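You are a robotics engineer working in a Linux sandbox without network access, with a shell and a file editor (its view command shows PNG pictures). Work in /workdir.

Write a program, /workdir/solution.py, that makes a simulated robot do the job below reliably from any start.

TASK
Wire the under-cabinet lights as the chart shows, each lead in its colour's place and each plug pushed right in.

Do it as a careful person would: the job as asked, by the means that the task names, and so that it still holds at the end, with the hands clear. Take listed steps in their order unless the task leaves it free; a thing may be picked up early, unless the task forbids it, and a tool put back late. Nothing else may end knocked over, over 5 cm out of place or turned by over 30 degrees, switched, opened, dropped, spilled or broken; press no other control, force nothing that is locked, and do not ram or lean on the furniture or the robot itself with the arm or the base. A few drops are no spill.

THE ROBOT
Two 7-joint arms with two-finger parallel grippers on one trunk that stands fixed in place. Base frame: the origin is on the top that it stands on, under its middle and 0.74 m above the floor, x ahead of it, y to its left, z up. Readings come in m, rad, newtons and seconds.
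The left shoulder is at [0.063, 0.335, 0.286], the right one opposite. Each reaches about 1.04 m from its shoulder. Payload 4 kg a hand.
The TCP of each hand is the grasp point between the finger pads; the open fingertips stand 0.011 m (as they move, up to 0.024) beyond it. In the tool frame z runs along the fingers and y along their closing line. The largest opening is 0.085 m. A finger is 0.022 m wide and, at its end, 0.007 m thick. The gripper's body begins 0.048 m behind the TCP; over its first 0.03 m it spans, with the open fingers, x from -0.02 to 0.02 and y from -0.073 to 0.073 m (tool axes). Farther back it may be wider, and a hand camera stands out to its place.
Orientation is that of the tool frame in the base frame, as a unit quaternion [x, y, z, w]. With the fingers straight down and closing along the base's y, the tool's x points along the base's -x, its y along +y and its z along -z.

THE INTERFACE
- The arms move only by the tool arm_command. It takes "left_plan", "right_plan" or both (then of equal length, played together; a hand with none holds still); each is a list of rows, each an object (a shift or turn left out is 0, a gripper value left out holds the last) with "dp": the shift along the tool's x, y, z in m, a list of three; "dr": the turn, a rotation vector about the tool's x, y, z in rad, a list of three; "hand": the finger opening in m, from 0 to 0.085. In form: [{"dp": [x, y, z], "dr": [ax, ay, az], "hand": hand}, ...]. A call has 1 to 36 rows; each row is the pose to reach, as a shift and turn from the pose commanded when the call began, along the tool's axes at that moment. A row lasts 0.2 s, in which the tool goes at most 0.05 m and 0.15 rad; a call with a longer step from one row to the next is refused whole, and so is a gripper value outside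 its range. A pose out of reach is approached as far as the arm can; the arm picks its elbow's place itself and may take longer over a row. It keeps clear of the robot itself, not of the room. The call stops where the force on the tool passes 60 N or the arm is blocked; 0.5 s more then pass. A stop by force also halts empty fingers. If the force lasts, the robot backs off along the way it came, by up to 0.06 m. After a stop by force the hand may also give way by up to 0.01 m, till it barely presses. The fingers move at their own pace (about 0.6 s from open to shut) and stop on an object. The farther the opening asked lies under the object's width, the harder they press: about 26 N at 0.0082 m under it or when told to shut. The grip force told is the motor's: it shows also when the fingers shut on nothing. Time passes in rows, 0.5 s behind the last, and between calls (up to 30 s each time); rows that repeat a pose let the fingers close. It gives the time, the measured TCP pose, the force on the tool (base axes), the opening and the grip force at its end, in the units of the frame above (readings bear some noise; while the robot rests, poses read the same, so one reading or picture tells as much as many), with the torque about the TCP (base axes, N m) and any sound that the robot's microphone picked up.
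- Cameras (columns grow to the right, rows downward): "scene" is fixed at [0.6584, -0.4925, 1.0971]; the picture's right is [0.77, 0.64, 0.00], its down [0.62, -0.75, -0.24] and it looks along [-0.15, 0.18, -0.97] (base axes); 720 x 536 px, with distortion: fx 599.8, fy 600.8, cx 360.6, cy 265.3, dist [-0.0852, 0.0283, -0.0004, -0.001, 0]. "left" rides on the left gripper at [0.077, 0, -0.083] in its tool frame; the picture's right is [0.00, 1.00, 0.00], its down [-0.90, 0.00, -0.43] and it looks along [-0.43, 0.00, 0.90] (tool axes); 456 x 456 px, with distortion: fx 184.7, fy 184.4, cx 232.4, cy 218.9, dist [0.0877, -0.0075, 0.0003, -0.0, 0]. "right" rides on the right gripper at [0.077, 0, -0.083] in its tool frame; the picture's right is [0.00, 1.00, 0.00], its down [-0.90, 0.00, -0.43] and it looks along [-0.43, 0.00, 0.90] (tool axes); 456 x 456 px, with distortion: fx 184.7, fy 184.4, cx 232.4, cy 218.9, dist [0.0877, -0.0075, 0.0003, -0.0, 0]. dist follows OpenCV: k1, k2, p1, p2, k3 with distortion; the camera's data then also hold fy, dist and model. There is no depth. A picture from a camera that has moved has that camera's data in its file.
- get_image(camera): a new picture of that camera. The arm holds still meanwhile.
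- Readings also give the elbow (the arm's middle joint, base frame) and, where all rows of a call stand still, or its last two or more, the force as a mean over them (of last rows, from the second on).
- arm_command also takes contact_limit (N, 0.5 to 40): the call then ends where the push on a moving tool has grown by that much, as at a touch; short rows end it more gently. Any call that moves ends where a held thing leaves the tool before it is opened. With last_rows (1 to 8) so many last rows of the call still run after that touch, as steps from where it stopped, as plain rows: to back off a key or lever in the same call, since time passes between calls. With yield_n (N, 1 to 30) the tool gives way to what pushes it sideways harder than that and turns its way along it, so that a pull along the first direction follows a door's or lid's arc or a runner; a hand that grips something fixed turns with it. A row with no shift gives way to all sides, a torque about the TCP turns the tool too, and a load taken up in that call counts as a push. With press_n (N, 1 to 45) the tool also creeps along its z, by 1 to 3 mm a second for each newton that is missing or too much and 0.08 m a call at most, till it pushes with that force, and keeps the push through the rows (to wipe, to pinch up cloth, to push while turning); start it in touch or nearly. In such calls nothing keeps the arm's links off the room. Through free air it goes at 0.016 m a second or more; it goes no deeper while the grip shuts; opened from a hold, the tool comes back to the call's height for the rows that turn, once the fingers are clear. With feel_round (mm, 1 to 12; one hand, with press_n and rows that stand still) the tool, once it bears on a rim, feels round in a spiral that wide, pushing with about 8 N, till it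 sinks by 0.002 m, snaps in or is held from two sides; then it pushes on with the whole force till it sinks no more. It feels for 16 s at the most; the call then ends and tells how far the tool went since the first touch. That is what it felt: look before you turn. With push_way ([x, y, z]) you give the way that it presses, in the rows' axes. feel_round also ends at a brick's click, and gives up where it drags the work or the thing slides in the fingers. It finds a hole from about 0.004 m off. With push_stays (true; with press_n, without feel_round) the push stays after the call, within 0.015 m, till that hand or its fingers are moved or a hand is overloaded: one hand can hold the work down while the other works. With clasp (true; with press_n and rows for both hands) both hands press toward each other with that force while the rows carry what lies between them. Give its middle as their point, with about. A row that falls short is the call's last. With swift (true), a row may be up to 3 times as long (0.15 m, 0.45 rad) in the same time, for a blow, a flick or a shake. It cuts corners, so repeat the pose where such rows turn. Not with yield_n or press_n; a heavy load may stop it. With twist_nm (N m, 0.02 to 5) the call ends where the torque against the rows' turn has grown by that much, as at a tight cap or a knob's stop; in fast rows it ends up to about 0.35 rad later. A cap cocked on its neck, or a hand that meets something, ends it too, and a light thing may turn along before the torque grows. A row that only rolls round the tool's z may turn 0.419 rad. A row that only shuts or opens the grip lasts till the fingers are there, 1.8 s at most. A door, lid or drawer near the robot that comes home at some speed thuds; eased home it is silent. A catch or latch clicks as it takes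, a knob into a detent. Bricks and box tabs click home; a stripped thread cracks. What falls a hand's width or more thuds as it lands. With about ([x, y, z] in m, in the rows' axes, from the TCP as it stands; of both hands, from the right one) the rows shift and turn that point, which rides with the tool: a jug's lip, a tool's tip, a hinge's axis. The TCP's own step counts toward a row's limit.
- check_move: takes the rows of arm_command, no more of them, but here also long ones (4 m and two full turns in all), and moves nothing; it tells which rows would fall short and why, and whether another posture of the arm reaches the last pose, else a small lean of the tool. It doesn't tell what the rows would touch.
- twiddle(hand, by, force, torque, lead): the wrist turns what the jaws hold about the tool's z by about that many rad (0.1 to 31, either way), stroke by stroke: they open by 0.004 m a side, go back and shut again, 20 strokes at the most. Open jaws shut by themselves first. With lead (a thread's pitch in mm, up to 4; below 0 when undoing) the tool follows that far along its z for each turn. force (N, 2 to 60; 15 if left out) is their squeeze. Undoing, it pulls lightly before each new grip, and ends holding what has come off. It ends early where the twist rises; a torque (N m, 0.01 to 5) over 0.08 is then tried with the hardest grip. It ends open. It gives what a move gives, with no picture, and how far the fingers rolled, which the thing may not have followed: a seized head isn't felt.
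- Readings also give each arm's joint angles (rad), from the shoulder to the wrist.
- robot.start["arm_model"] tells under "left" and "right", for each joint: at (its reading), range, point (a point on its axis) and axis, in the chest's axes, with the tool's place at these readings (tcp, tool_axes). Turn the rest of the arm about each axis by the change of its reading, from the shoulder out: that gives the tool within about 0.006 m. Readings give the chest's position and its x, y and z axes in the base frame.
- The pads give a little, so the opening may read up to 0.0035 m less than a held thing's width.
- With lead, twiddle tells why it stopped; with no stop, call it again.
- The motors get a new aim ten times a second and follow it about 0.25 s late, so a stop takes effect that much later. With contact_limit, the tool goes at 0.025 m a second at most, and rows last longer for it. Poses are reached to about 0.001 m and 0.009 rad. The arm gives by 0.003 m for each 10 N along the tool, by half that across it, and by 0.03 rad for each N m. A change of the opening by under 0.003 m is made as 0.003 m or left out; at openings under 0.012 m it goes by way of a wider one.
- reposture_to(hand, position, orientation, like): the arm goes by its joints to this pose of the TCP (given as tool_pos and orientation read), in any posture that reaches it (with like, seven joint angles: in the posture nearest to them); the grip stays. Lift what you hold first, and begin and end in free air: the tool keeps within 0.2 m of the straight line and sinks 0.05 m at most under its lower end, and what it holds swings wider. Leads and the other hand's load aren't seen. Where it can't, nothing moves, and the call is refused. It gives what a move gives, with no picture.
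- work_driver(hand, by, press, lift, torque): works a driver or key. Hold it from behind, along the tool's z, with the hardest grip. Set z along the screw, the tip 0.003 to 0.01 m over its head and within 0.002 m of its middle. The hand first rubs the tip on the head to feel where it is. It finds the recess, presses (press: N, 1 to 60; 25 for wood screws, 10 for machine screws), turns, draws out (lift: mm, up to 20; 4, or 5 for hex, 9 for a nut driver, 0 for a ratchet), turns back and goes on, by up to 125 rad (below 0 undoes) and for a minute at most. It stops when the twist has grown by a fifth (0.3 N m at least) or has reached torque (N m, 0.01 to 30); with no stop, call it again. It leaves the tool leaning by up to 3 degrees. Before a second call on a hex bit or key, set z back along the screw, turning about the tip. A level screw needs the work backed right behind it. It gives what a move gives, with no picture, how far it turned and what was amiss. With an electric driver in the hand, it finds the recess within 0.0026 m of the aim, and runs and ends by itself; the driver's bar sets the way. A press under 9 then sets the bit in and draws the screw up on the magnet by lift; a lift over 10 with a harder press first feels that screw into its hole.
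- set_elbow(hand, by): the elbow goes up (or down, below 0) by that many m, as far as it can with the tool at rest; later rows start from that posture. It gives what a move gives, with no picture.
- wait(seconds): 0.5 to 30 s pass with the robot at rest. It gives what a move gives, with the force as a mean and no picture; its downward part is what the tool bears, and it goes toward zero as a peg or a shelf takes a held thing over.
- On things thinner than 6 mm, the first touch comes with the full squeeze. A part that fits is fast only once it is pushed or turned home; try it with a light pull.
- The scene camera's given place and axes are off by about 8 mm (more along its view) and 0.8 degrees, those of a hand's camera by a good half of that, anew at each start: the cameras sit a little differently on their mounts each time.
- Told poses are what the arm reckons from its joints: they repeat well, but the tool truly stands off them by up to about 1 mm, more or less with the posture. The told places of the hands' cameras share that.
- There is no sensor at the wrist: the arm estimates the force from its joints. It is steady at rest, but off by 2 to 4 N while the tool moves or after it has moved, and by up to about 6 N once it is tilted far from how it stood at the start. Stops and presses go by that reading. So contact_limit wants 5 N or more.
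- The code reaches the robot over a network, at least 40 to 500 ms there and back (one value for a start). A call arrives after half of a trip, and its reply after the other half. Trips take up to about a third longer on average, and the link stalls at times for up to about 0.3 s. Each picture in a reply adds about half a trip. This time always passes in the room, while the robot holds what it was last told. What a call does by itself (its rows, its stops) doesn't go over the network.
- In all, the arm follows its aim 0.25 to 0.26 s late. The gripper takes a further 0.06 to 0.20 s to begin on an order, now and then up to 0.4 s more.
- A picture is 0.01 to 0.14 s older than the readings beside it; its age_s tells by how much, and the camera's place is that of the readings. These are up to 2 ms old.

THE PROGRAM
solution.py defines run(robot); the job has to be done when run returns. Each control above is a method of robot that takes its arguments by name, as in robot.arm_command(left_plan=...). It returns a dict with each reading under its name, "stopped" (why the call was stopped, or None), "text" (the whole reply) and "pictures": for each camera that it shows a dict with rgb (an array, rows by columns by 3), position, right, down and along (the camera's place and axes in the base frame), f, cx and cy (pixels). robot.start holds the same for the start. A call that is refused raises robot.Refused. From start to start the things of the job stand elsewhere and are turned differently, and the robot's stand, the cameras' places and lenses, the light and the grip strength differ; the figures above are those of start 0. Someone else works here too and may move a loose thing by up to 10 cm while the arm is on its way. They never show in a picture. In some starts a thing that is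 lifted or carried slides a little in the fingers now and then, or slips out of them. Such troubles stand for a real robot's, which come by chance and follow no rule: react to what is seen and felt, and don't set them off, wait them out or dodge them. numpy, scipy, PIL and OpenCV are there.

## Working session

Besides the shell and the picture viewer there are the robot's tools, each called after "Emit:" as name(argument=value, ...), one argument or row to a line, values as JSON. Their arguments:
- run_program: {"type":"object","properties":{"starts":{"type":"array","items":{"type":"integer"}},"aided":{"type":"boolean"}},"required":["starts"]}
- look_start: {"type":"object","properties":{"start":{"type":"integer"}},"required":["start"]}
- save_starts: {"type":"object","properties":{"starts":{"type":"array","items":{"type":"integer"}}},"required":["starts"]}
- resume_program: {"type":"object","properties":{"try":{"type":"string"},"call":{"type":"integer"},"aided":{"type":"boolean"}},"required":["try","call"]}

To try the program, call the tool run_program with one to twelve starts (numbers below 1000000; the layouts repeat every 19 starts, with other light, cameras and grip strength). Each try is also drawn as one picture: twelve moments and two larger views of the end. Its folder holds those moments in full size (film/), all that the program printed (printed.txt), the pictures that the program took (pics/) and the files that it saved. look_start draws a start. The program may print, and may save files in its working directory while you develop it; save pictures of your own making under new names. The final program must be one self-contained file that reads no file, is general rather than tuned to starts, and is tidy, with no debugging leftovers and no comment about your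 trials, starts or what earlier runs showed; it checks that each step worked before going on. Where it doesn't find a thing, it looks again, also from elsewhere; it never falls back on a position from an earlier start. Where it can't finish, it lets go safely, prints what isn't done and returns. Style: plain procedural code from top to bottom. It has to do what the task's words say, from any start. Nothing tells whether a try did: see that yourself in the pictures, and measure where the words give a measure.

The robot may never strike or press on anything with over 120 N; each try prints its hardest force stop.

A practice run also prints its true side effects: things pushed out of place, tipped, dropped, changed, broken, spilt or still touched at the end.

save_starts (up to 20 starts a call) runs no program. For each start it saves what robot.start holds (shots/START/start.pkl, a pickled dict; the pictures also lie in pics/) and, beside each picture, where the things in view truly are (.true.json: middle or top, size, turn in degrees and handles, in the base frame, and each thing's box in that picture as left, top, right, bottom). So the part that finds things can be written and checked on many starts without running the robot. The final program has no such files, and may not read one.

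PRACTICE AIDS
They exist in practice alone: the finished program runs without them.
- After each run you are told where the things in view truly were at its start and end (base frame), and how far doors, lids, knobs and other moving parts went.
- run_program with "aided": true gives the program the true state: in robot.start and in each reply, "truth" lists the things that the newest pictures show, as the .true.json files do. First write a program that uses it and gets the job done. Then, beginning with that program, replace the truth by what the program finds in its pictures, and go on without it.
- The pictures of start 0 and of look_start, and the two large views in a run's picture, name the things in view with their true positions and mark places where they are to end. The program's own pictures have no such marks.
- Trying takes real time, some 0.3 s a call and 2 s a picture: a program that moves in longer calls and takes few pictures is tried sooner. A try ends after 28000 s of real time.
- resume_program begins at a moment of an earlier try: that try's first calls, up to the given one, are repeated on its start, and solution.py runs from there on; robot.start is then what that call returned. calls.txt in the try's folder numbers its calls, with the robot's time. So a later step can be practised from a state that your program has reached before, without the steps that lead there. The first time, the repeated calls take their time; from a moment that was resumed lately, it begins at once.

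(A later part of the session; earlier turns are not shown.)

View /workdir/v/a.png

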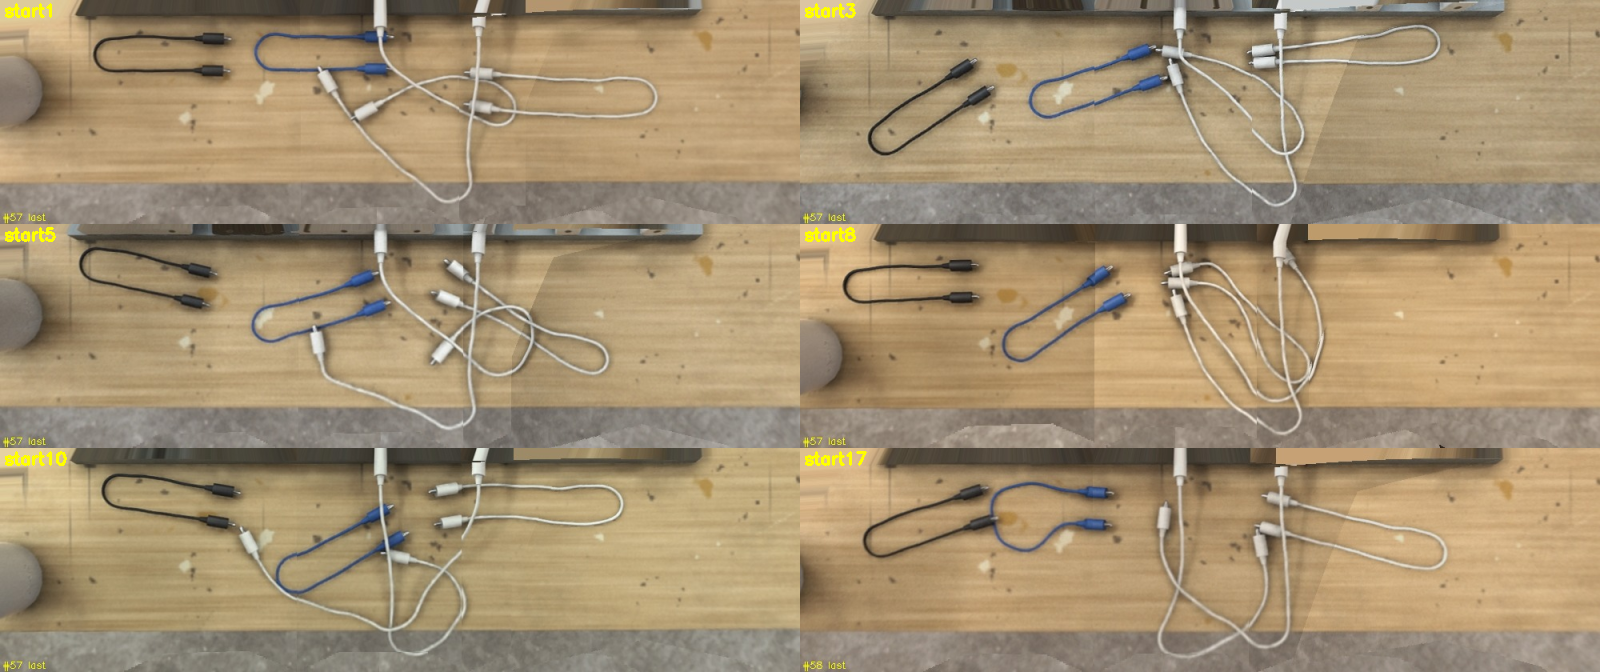

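```bash
cd /workdir && ls && ls src && wc -l src/*.py dbg.py common.py && cat build.sh && cat src/00_head.py src/10_motion.py src/20_camera.py
```

```text
ba.py
base.py
build.sh
cal0.pkl
cal7.pkl
common.py
dbg.py
e1.py
exp1.py
pics
runs
shots
solution.py
src
start0
t_1.py
t_cal.py
t_det.py
t_mos.py
t_seq.py
t_tr.py
v
00_head.py
10_motion.py
20_camera.py
30_rail.py
40_leads.py
50_handle.py
90_run.py
   60 src/00_head.py
  103 src/10_motion.py
   70 src/20_camera.py
  106 src/30_rail.py
  224 src/40_leads.py
  122 src/50_handle.py
   60 src/90_run.py
   90 dbg.py
   97 common.py
  932 total
#!/bin/bash
cd /workdir && cat src/*.py "$@" > solution.py && OFFLINE=1 python3 -c "import solution"
"""Wire the under-cabinet lights as the chart shows, with the right hand and its camera."""
import cv2
import numpy as np
from scipy.ndimage import maximum_filter
from scipy.optimize import least_squares, minimize
from scipy.spatial.transform import Rotation

# The rail, in m from the driver's socket: x along the rail, y into the sockets.
SOCKETS = {
    "driver OUT": 0.0, "dimmer IN": 0.065, "dimmer OUT": 0.109, "splitter IN": 0.172,
    "splitter 1": 0.214, "splitter 2": 0.255, "splitter 3": 0.296,
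    "light 1": 0.387, "light 2": 0.487, "light 3": 0.587,
}
SOCKET_Z = 0.031
BOX_TOP = 0.043
PLATE = (-0.127, 0.648, -0.002, 0.088)

# What the chart shows.
CHART = [
    ("black", "driver OUT", "dimmer IN"),
    ("blue", "dimmer OUT", "splitter IN"),
    ("white", "splitter 3", "light 3"),
    ("white", "splitter 2", "light 2"),
    ("white", "splitter 1", "light 1"),
]

# A plug, in m from the middle of its body.
PLUG_RADIUS = 0.007
BODY_HALF = 0.0137
PLUG_HALF = 0.023
CABLE_LENGTH = {"black": 0.275, "blue": 0.275, "white": 0.412}

# The robot.
SHOULDER = np.array([0.06, -0.333, 0.286])
WRIST_TO_TCP = 0.31
FINGER_END = 0.024
CAMERA_IN_TOOL = np.array([0.077, 0.0, -0.083])
NARROW = 0.024
DOWN = np.diag([-1.0, 1.0, -1.0])
UP = np.array([0.0, 0.0, 1.0])

state = {}


def turn(vector):
    return Rotation.from_rotvec(vector).as_matrix()


def unit(vector):
    return np.asarray(vector, float) / np.linalg.norm(vector)


def level(heading):
    return np.array([np.cos(heading), np.sin(heading), 0.0])


def wrap(angle):
    return (angle + np.pi) % (2 * np.pi) - np.pi


# ---------------------------------------------------------------- moving the arms

def pose(side="right"):
    reply = state["reply"]
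    return (np.array(reply[side + "_tool_pos"], float),
            Rotation.from_quat(reply[side + "_orientation"]).as_matrix())


def tool_axes(heading, pitch=0.0, roll=0.0):
    """Fingers down, camera on the far side from the heading; pitch swings the fingers towards the heading."""
    return Rotation.from_euler("ZXY", [heading, roll, -pitch]).as_matrix() @ DOWN


def wrist_from_shoulder(place, axes):
    return place - WRIST_TO_TCP * axes[:, 2] - SHOULDER


def lean_and_spin(place, axes):
    """The tool's lean from upright, and its heading counted within the one turn that the wrist has."""
    axis = np.cross(-UP, axes[:, 2])
    size = np.linalg.norm(axis)
    lean = axis * (np.arctan2(size, -axes[2, 2]) / size if size > 1e-9 else 1.0)
    upright = turn(-lean) @ axes
    wrist = wrist_from_shoulder(place, axes)
    bearing = np.arctan2(wrist[1], wrist[0])
    return lean, bearing + (np.arctan2(-upright[1, 0], -upright[0, 0]) - bearing) % (2 * np.pi)


def strain(place, axes):
    """How far a pose lies outside what the right arm reaches with ease (0 inside), in m."""
    wrist = wrist_from_shoulder(place, axes)
    reach = np.linalg.norm(wrist)
    spin = lean_and_spin(place, axes)[1] - np.arctan2(wrist[1], wrist[0])
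    return (max(0.0, reach - 0.70) + max(0.0, 0.275 - np.hypot(wrist[0], wrist[1]))
            + 0.2 * max(0.0, abs(spin - np.pi) - 2.65))


def command(robot, rows, side="right", **options):
    state["reply"] = robot.arm_command(**{side + "_plan": rows}, **options)
    return state["reply"]


def move(robot, way, side="right", step=0.045, opening=None, **options):
    """Go through the poses of way; True if the last one was reached."""
    start = state["aim"].get(side) or pose(side)
    poses = []
    for (p0, a0), (p1, a1) in zip([start] + way, way):
        (lean0, spin0), (lean1, spin1) = lean_and_spin(p0, a0), lean_and_spin(p1, a1)
        spin = spin1 - spin0 if side == "right" else wrap(spin1 - spin0)
        count = max(np.linalg.norm(p1 - p0) / step, np.hypot(np.linalg.norm(lean1 - lean0), spin) / 0.135, 1)
        count = int(np.ceil(count))
        for share in np.arange(1, count + 1) / count:
            poses.append((p0 + share * (p1 - p0),
                          turn(lean0 + share * (lean1 - lean0)) @ turn(UP * (spin0 + share * spin)) @ DOWN))
    for first in range(0, len(poses), 20):
        part = poses[first:first + 20]
        rows = [{"dp": (start[1].T @ (p - start[0])).tolist(),
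                 "dr": Rotation.from_matrix(start[1].T @ a).as_rotvec().tolist()} for p, a in part]
        if opening is not None:
            rows[0]["hand"] = opening
        reply = command(robot, rows, side, **options)
        start = state["aim"][side] = part[-1]
        if reply["stopped"] or np.linalg.norm(pose(side)[0] - start[0]) > 0.004:
            state["aim"][side] = None
            return False
    return True


def set_fingers(robot, opening):
    return command(robot, [{"hand": opening}])["right_opening"]


def park_left_hand(robot):
    """Up from over the chart, then back and aside."""
    place, axes = pose("left")
    raised = np.array([min(place[0], 0.48), place[1], 0.37])
    move(robot, [(raised, axes)], "left")
    move(robot, [(np.array([0.36, 0.25, 0.39]), axes)], "left")


def ready_right_hand(robot):
    """Into the posture from which the wrist can turn to every plug."""
    orientation = Rotation.from_matrix(tool_axes(np.pi / 2)).as_quat().tolist()
    state["reply"] = robot.reposture_to(hand="right", position=[0.45, -0.50, 0.32], orientation=orientation,
                                        like=[-0.4, 0.3, 0.0, 1.5, 0.0, 1.35, -1.15])
    state["aim"]["right"] = None


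def raise_elbow(robot):
    if abs(state["reply"]["right_joint angles"][2]) > 0.4:
        state["reply"] = robot.set_elbow(hand="right", by=0.15)


def camera_pose(target, eye, axes):
    """The tool's pose with its camera at eye, swung round target as far as the arm's reach needs."""
    options = []
    for roll in np.radians(np.arange(-45, 46, 3)):
        swing = turn([0.0, -roll, 0.0])
        place = target + swing @ (eye - target - axes @ CAMERA_IN_TOOL)
        options.append((strain(place, swing @ axes) + 0.01 * abs(roll), place, swing @ axes))
    return min(options, key=lambda option: option[0])[1:]


# ---------------------------------------------------------------- pictures

def corrected(picture, error):
    """The picture with its camera shifted and turned by error, given in the camera's own axes."""
    axes = np.stack([picture["right"], picture["down"], picture["along"]], axis=1)
    right, down, along = (axes @ turn(error[3:])).T
    return dict(picture, position=picture["position"] + axes @ error[:3], right=right, down=down, along=along)


def project(picture, points):
    offset = np.asarray(points, float) - picture["position"]
    depth = np.maximum(offset @ picture["along"], 1e-3)
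    x = np.clip(offset @ picture["right"] / depth, -1.6, 1.6)
    y = np.clip(offset @ picture["down"] / depth, -1.6, 1.6)
    k1, k2, p1, p2, k3 = picture["dist"]
    r2 = x * x + y * y
    gain = 1 + r2 * (k1 + r2 * (k2 + r2 * k3))
    return np.stack([picture["cx"] + picture["f"] * (x * gain + 2 * p1 * x * y + p2 * (r2 + 2 * x * x)),
                     picture["cy"] + picture["fy"] * (y * gain + p1 * (r2 + 2 * y * y) + 2 * p2 * x * y)], axis=-1)


def sample(picture, points):
    """The colours that the picture shows at a grid of points, and where it shows them at all."""
    pixels = project(picture, points).astype(np.float32)
    colours = cv2.remap(picture["rgb"].astype(np.float32), pixels, None, cv2.INTER_CUBIC,
                        borderMode=cv2.BORDER_REPLICATE)
    return np.maximum(colours, 1.0), cv2.remap(picture["clear"], pixels, None, cv2.INTER_NEAREST) > 0


def plane(origin, across, along, shape, cell):
    """A grid of points: columns go across, rows go along."""
    rows, columns = np.mgrid[:shape[0], :shape[1]] * cell
    return origin + columns[..., None] * np.asarray(across) + rows[..., None] * np.asarray(along)


def without(picture, points):
    """The picture with the outline of these points marked as hidden."""
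    clear = picture["clear"].copy()
    cv2.fillConvexPoly(clear, cv2.convexHull(np.rint(project(picture, points)).astype(np.int32)), 0)
    return dict(picture, clear=clear)


def without_gripper(picture, place, axes, opening):
    half = opening / 2 + 0.011
    corners = [(0.013, half, FINGER_END + 0.003), (0.018, half + 0.022, -0.018), (0.022, 0.08, -0.05),
               (0.045, 0.08, -0.09)]
    points = np.array([(x, side * y, z) for x, y, z in corners for side in (-1, 1)])
    return without(picture, place + points @ axes.T)


def take_picture(robot, camera):
    picture = robot.get_image(camera=camera)["pictures"][camera]
    return dict(picture, clear=np.ones(picture["rgb"].shape[:2], np.uint8))


def hand_picture(robot):
    picture = corrected(take_picture(robot, "right"), state["camera error"])
    return without_gripper(picture, *pose(), state["reply"]["right_opening"])


def peak(scores):
    """Row, column and height of the highest score, between the cells."""
    row, column = np.unravel_index(scores.argmax(), scores.shape)
    padded = np.pad(scores, 1, mode="reflect")
    place = []
    for index, (a, b, c) in ((row, padded[row:row + 3, column + 1]), (column, padded[row + 1, column:column + 3])):
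        place.append(index + (a - c) / (2 * min(a - 2 * b + c, -1e-9)))
    return place[0], place[1], scores[row, column]
```

```bash
cd /workdir && cat src/30_rail.py src/40_leads.py
```

```text
# ---------------------------------------------------------------- the rail and its sockets

def on_rail(rail, x, y, z):
    """A point given in the rail's axes; the rail is (x, y, turn) of the driver's socket."""
    return np.array([rail[0], rail[1], z]) + x * level(rail[2]) + y * level(rail[2] + np.pi / 2)


def socket_place(rail, name):
    return on_rail(rail, SOCKETS[name], 0.0, SOCKET_Z)


def find_rail(picture):
    """The rail's pose from its pattern of pale and dark tops, and how well that fits."""
    cell = 0.002
    y, x = np.mgrid[-0.014:0.09:cell, -0.13:0.65:cell]
    pattern = np.full(x.shape, 0.4, np.float32)
    for low, high, shade in ((-0.107, 0.022, 1.0), (0.046, 0.128, 0.2), (0.152, 0.316, 1.0)):
        pattern[(x > low) & (x < high) & (y > 0) & (y < 0.052)] = shade
    for name in ("light 1", "light 2", "light 3"):
        pattern[np.hypot(x - SOCKETS[name], y - 0.045) < 0.028] = 0.95
        pattern[(abs(x - SOCKETS[name]) < 0.014) & (y > 0) & (y < 0.024)] = 0.9
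    best = (-1.0, None)
    for angle in np.radians(np.arange(-20, 20.1, 1.0)):
        across, along = level(angle), level(angle + np.pi / 2)
        origin = np.array([0.55, -0.15, BOX_TOP]) - 0.65 * across - 0.3 * along
        colours, _ = sample(picture, plane(origin, across, along, (300, 650), cell))
        row, column, score = peak(cv2.matchTemplate(colours[..., 2].copy(), pattern, cv2.TM_CCOEFF_NORMED))
        if score > best[0]:
            corner = origin + (column * cell - x[0, 0]) * across + (row * cell - y[0, 0]) * along
            best = (score, np.array([corner[0], corner[1], angle]))
    return best[1], best[0]


def find_holes(picture, rail, slack):
    """The pixels of the sockets on the pale boxes, looked for within slack of where the rail puts them."""
    cell, half = 0.0005, 12
    radius = np.hypot(*np.mgrid[-half:half + 1, -half:half + 1]) * cell
    across, inward = level(rail[2]), level(rail[2] + np.pi / 2)
    sights = {name: socket_place(rail, name) - picture["position"] for name in SOCKETS if "dimmer" not in name}
    names = [name for name, sight in sights.items() if np.linalg.norm(sight) < 0.26 and unit(sight) @ inward > 0.42]
    holes = {}
    for name in names:
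        blur = 0.7 * np.linalg.norm(sights[name]) / picture["f"] / cell
        holes[name] = cv2.GaussianBlur((radius > 0.0032).astype(np.float32), (0, 0), sigmaX=blur,
                                       sigmaY=blur / (unit(sights[name]) @ inward))
    reach = int(slack / cell) + half
    best = (0.0, {})
    for depth in np.linspace(-slack, slack, 2 * int(slack / 0.005) + 1):
        maps = {}
        for name, hole in holes.items():
            origin = socket_place(rail, name) + depth * inward - reach * cell * (across + UP)
            colours, seen = sample(picture, plane(origin, across, UP, (2 * reach + 1,) * 2, cell))
            scores = cv2.matchTemplate(colours.mean(axis=2), hole, cv2.TM_CCOEFF_NORMED)
            whole = cv2.erode(seen.astype(np.uint8), np.ones_like(hole, np.uint8))[half:-half, half:-half]
            maps[name] = (origin, scores * whole)
        if not maps:
            break
        votes = sum(cv2.dilate(np.maximum(scores - 0.7, 0), np.ones((7, 7))) for _, scores in maps.values())
        row, column, vote = peak(cv2.blur(votes, (5, 5)))
        if vote > best[0]:
            best = (vote, {})
            for name, (origin, scores) in maps.items():
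                rows, columns = np.indices(scores.shape)
                r, c, score = peak(np.where(np.hypot(rows - row, columns - column) * cell < 0.004, scores, 0.0))
                if score > 0.78:
                    best[1][name] = project(picture, origin + (c + half) * cell * across + (r + half) * cell * UP)
    return best[1]


def fit_rail_and_camera(pictures, rail):
    """The rail's pose and the hand camera's error that make all pictures agree, and whether they do."""
    values = np.r_[rail, np.zeros(6)]
    spread = np.array([0.05, 0.05, 0.05, 0.005, 0.005, 0.008, 0.01, 0.01, 0.01])
    guess = values.copy()
    for slack in (0.035, 0.012, 0.004):
        holes = [find_holes(corrected(picture, values[3:]), values[:3], slack) for picture in pictures]

        def misses(trial):
            parts = [0.3 * (trial - guess) / spread]
            for picture, found in zip(pictures, holes):
                camera = corrected(picture, trial[3:])
                parts += [project(camera, socket_place(trial, name)) - pixel for name, pixel in found.items()]
            return np.concatenate(parts)

        values = least_squares(misses, values, loss="soft_l1", f_scale=0.5, x_scale=spread).x
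    errors = np.linalg.norm(misses(values)[9:].reshape(-1, 2), axis=1)
    good = np.sum(errors < 0.8) >= max(14, 0.8 * len(errors)) and sum(map(bool, holes)) >= len(pictures) - 1
    return values[:3], values[3:], good


def measure_rail(robot, rail):
    """Look into the sockets from several sides; this also tells how the camera sits on the hand."""
    views = [(0.09, 0.17, 90, 90), (0.24, 0.16, 62, 62), (0.48, 0.17, 90, 90), (0.28, 0.16, 120, 120),
             (0.24, 0.18, 90, 180), (0.40, 0.21, 90, 265), (0.20, 0.21, 90, 270)]
    state["camera error"] = np.zeros(6)
    pictures = []
    for x, distance, bearing, heading in views:
        target = on_rail(rail, x, 0.0, SOCKET_Z)
        toward = level(rail[2] + np.radians(bearing))
        axes = turn(np.radians(33) * np.cross(toward, UP)) @ tool_axes(rail[2] + np.radians(heading))
        place, axes = camera_pose(target, target + distance * unit(UP - toward), axes)
        move(robot, [(place, axes)] if pictures else [(place + 0.07 * UP, axes), (place, axes)], opening=NARROW)
        pictures.append(hand_picture(robot))
    return fit_rail_and_camera(pictures, rail)


# ---------------------------------------------------------------- finding plugs and following cables

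CELL = 0.001
LEAD_PLANE = 0.006
WAYS = 48
STRIDE = 0.004
MISSING = 50.0


def colour_maps(colours, seen):
    """How white, blue and black each cell is (0 to 1), against the bench round it."""
    if not seen.any():
        return {colour: np.zeros(seen.shape, np.float32) for colour in CABLE_LENGTH}
    filled = np.where(seen[..., None], colours, np.median(colours[seen], axis=0))
    bench = cv2.medianBlur(np.clip(filled, 1, 255).astype(np.uint8), 61).astype(np.float32)
    red, _, blue = np.moveaxis(cv2.GaussianBlur(filled.astype(np.float32), (0, 0), 0.6) / bench, 2, 0)
    maps = {"white": np.clip((blue - 1.06) / 0.5, 0, 1) * np.clip((red - 0.62) / 0.2, 0, 1),
            "blue": np.clip((blue / red - 1.3) / 1.1, 0, 1) * np.clip((0.85 - red) / 0.15, 0, 1),
            "black": np.clip((0.8 - red) / 0.4, 0, 1) * np.clip((2.3 - blue / red) / 0.5, 0, 1)}
    maps["black"] *= 1 - cv2.dilate((maps["blue"] > 0.5).astype(np.uint8), np.ones((3, 3), np.uint8))
    return {colour: (values * seen).astype(np.float32) for colour, values in maps.items()}


def bench_view(pictures, rail, low, high):
    """A plan of the bench between two corners (base x, y), each part from the nearest picture."""
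    origin = np.array([low[0], low[1], LEAD_PLANE])
    shape = (round((high[1] - low[1]) / CELL), round((high[0] - low[0]) / CELL))
    points = plane(origin, [1, 0, 0], [0, 1, 0], shape, CELL)
    along, inward = ((points - on_rail(rail, 0, 0, 0)) @ level(rail[2] + angle) for angle in (0, np.pi / 2))
    bare = (inward < PLATE[2] - 0.002) | (along < PLATE[0] - 0.03) | (along > PLATE[1] + 0.03)
    bare &= np.hypot(points[..., 0] - SHOULDER[0], points[..., 1] - SHOULDER[1]) > 0.065
    view = {colour: np.zeros(shape, np.float32) for colour in CABLE_LENGTH}
    nearest = np.full(shape, np.inf)
    for picture in pictures:
        for name in state["seated"]:
            picture = without(picture, [on_rail(rail, SOCKETS[name] + x, y, SOCKET_Z + z)
                                        for x in (-0.008, 0.008) for y in (0.0, -0.03) for z in (-0.005, 0.006)])
        colours, seen = sample(picture, points)
        distance = np.where(seen & bare, np.linalg.norm(points - picture["position"], axis=2), np.inf)
        for colour, values in colour_maps(colours, seen & bare).items():
            view[colour] = np.where(distance < nearest, values, view[colour])
        nearest = np.minimum(nearest, distance)
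    return dict(view, origin=origin[:2], seen=np.isfinite(nearest), pictures=pictures)


def read(view, values, points):
    """A map's values at points of the bench; 0 outside."""
    cells = ((np.asarray(points)[..., :2] - view["origin"]) / CELL).astype(np.float32)
    flat = cv2.remap(values, cells.reshape(-1, cells.shape[-2], 2), None, cv2.INTER_LINEAR)
    return flat.reshape(cells.shape[:-1])


def half_width(along):
    """A plug's outline with the start of its cable; the bright pin is left out."""
    return np.interp(along, [-PLUG_HALF - 0.0005, -PLUG_HALF, -BODY_HALF - 0.001, -BODY_HALF - 0.0005,
                             BODY_HALF + 0.0005, BODY_HALF + 0.001],
                     [0.0018, 0.0028, 0.0036, PLUG_RADIUS, PLUG_RADIUS, -0.002])


def plug_shape(along, across):
    """The outline as a soft mask, and the patch over which it is compared."""
    shape = np.clip((half_width(along) - abs(across)) / 0.002 + 0.5, 0, 1)
    patch = (along > -0.031) & (along < 0.02) & (abs(across) < np.maximum(half_width(along) + 0.0035, 0.007))
    return shape, patch & ~((along > BODY_HALF + 0.001) & (abs(across) < 0.0028))


def likeness(covariance, variance, shape_variance):
    """The correlation with the outline, lessened where the contrast is weak."""
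    return covariance / np.sqrt((variance + 0.012) * shape_variance)


def settle_plug(view, colour, centre, heading):
    """The nearby pose at which the plug's outline fits best."""
    across, along = np.mgrid[-0.012:0.0121:CELL, -0.032:0.0211:CELL]
    shape, patch = plug_shape(along, across)
    along, across, shape = along[patch], across[patch], shape[patch] - shape[patch].mean()

    def misfit(values):
        ahead, aside = level(values[2] / 15)[:2], level(values[2] / 15 + np.pi / 2)[:2]
        found = read(view, view[colour], values[:2] * CELL + np.outer(along, ahead) + np.outer(across, aside))
        return -likeness(np.mean(found * shape), found.var(), shape.var())

    start = np.r_[np.asarray(centre[:2]) / CELL, heading * 15]
    fit = minimize(misfit, start, method="Nelder-Mead",
                   options={"initial_simplex": start + np.vstack([np.zeros(3), np.eye(3)]), "xatol": 0.05, "fatol": 1e-3})
    return {"colour": colour, "centre": fit.x[:2] * CELL, "heading": wrap(fit.x[2] / 15), "score": -fit.fun}


def find_plugs(view, colour, least=0.5):
    """All that looks like a loose plug of this colour, best first; one body may come up pointing both ways."""
    values = view[colour]
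    y, x = np.mgrid[-0.033:0.0331:CELL, -0.033:0.0331:CELL]
    headings = np.arange(24) * np.pi / 12
    scores = []
    for heading in headings:
        shape, patch = plug_shape(x * np.cos(heading) + y * np.sin(heading), y * np.cos(heading) - x * np.sin(heading))
        weight = (patch / patch.sum()).astype(np.float32)
        mean, square, covariance = (
            cv2.filter2D(source, -1, kernel.astype(np.float32), borderType=cv2.BORDER_CONSTANT)
            for source, kernel in ((values, weight), (values ** 2, weight), (values, weight * (shape - shape[patch].mean()))))
        scores.append(likeness(covariance, np.maximum(square - mean ** 2, 0), shape[patch].var()))
    scores = np.array(scores)
    tops = (scores > least - 0.05) & (scores == maximum_filter(scores, (7, 13, 13), mode=("wrap", "nearest", "nearest")))
    found = sorted(zip(scores[tops], *np.nonzero(tops)), reverse=True)[:40]
    fitted = [settle_plug(view, colour, view["origin"] + CELL * np.array([column, row]), headings[way])
              for _, way, row, column in found]
    plugs = []
    for plug in sorted(fitted, key=lambda plug: -plug["score"]):
        rivals = [other for other in plugs if same_body(plug, other)]
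        reverse = len(rivals) == 1 and abs(wrap(plug["heading"] - rivals[0]["heading"])) > 2.6
        if plug["score"] > least and (not rivals or (reverse and plug["score"] > rivals[0]["score"] - 0.12)):
            plugs.append(dict(plug, reversed=reverse))
    return plugs


def same_body(plug, other):
    offset = other["centre"] - plug["centre"]
    ahead = level(plug["heading"])[:2]
    return abs(offset @ ahead) < 0.02 and abs(offset[0] * ahead[1] - offset[1] * ahead[0]) < 0.0105


def cable_costs(view, colour):
    """For each direction and cell, how little it looks as if a cable of this colour ran through (0 to 1)."""
    values = view[colour]
    y, x = np.mgrid[-7:8, -7:8]
    costs = []
    for heading in np.arange(WAYS // 2) * 2 * np.pi / WAYS:
        along, across = x * np.cos(heading) + y * np.sin(heading), y * np.cos(heading) - x * np.sin(heading)
        kernel = np.exp(-0.5 * (along / 3.0) ** 2 - 0.5 * (across / 0.7) ** 2).astype(np.float32)
        costs.append(cv2.filter2D(values, -1, kernel / kernel.sum()))
    costs = np.array(costs)
    strongest = np.maximum(maximum_filter(costs.max(axis=0), 5), 0.4)
    costs = 1 - costs / strongest
    covered = np.max([view[other] for other in CABLE_LENGTH if other != colour], axis=0)
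    return np.minimum(costs, np.where(view["seen"], 1 - 0.5 * covered, 0.6)).astype(np.float32)


def follow_cable(view, costs, start, heading, ends, length):
    """For each end, (place, direction), the cheapest smooth way to it of about this length: (cost, points)."""
    vectors = np.array([level(way * 2 * np.pi / WAYS)[:2] for way in range(WAYS)])
    aside, bend = (grid.ravel() for grid in np.mgrid[-3:4, -3:4])
    place = start + np.outer(aside * CELL, level(heading + np.pi / 2)[:2])
    way = (round(heading * WAYS / (2 * np.pi)) + bend) % WAYS
    cost = 0.05 * (aside ** 2 + bend ** 2)
    history = []
    best = [(np.inf, 0, 0)] * len(ends)
    bends = np.arange(-3, 4)
    for step in range(int((length + 0.05) / STRIDE)):
        parent = np.repeat(np.arange(len(cost)), len(bends))
        bend = np.tile(bends, len(cost))
        way = (way[parent] + bend) % WAYS
        place = place[parent] + STRIDE * vectors[way]
        column, row = np.rint((place - view["origin"]) / CELL).astype(int).T
        inside = (row >= 0) & (row < costs.shape[1]) & (column >= 0) & (column < costs.shape[2])
        cost = cost[parent] + 0.06 * bend ** 2 + np.where(
            inside, costs[way % (WAYS // 2), row * inside, column * inside], 0.6)
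        order = np.argsort(cost)
        order = order[cost[order] < cost[order[0]] + 16]
        keys = ((row[order] + 500) // 2 * 2000 + (column[order] + 500) // 2) * WAYS + way[order]
        keep = order[np.sort(np.unique(keys, return_index=True)[1])][:8000]
        place, way, cost = place[keep], way[keep], cost[keep]
        history.append((place, parent[keep]))
        wrong_length = (step + 1) * STRIDE - length
        if wrong_length < -0.05:
            continue
        for index, (end, direction) in enumerate(ends):
            total = (cost + np.sum((place - end) ** 2, axis=1) / 0.004 ** 2
                     + 8 * (1 - vectors[way] @ level(direction)[:2]) + (wrong_length / 0.01) ** 2)
            best[index] = min(best[index], (total.min(), step, total.argmin()))
    ways = []
    for total, step, index in best:
        points = []
        for place, parent in history[step::-1]:
            points.append(place[index])
            index = parent[index]
        ways.append((total, np.array(points[::-1])))
    return ways


def cable_end(plug):
    return plug["centre"] - PLUG_HALF * level(plug["heading"])[:2]


def seated_plug(view, name, colour):
    """A plug in its socket, where the plan shows it: it stands higher than the bench."""
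    centre = socket_place(state["rail"], name) - BODY_HALF * level(state["rail"][2] + np.pi / 2)
    eye = min((picture["position"] for picture in view["pictures"]), key=lambda eye: np.linalg.norm(eye - centre))
    end = centre - PLUG_HALF * level(state["rail"][2] + np.pi / 2)
    end = eye + (end - eye) * (eye[2] - LEAD_PLANE) / (eye[2] - end[2])
    heading = state["rail"][2] + np.pi / 2
    return {"colour": colour, "centre": (end + PLUG_HALF * level(heading))[:2], "heading": heading, "score": 0.9,
            "reversed": False, "socket": name}


def find_leads(view, colour, count, socket=None):
    """The likeliest set of up to count leads, as (cost, plug, plug, cable); with socket, one starts there."""
    plugs = ([seated_plug(view, socket, colour)] if socket else []) + find_plugs(view, colour)[:16]
    costs = cable_costs(view, colour)
    links = []
    for index, plug in enumerate(plugs):
        others = [other for other in plugs[index + 1:] if not same_body(plug, other)]
        if plug["reversed"] or plug["score"] < 0.7 or not others:
            continue
        ways = follow_cable(view, costs, cable_end(plug), plug["heading"] + np.pi,
                            [(cable_end(other), other["heading"]) for other in others], CABLE_LENGTH[colour])
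        links += [(cost + 40 * (1.8 - plug["score"] - other["score"]), plug, other, cable)
                  for other, (cost, cable) in zip(others, ways)]
    return best_set(sorted((link for link in links if link[0] < MISSING), key=lambda link: link[0]), count)[1]


def best_set(links, count):
    """The cheapest choice of count links that share no plug; a lead left out has its cost, too."""
    best = (MISSING * count, [])
    for index, link in enumerate(links):
        if count == 0 or count * link[0] >= best[0]:
            break
        rest = [other for other in links[index + 1:]
                if not any(same_body(mine, theirs) for mine in link[1:3] for theirs in other[1:3])]
        cost, chosen = best_set(rest, count - 1)
        if link[0] + cost < best[0]:
            best = (link[0] + cost, [link] + chosen)
    return best
```

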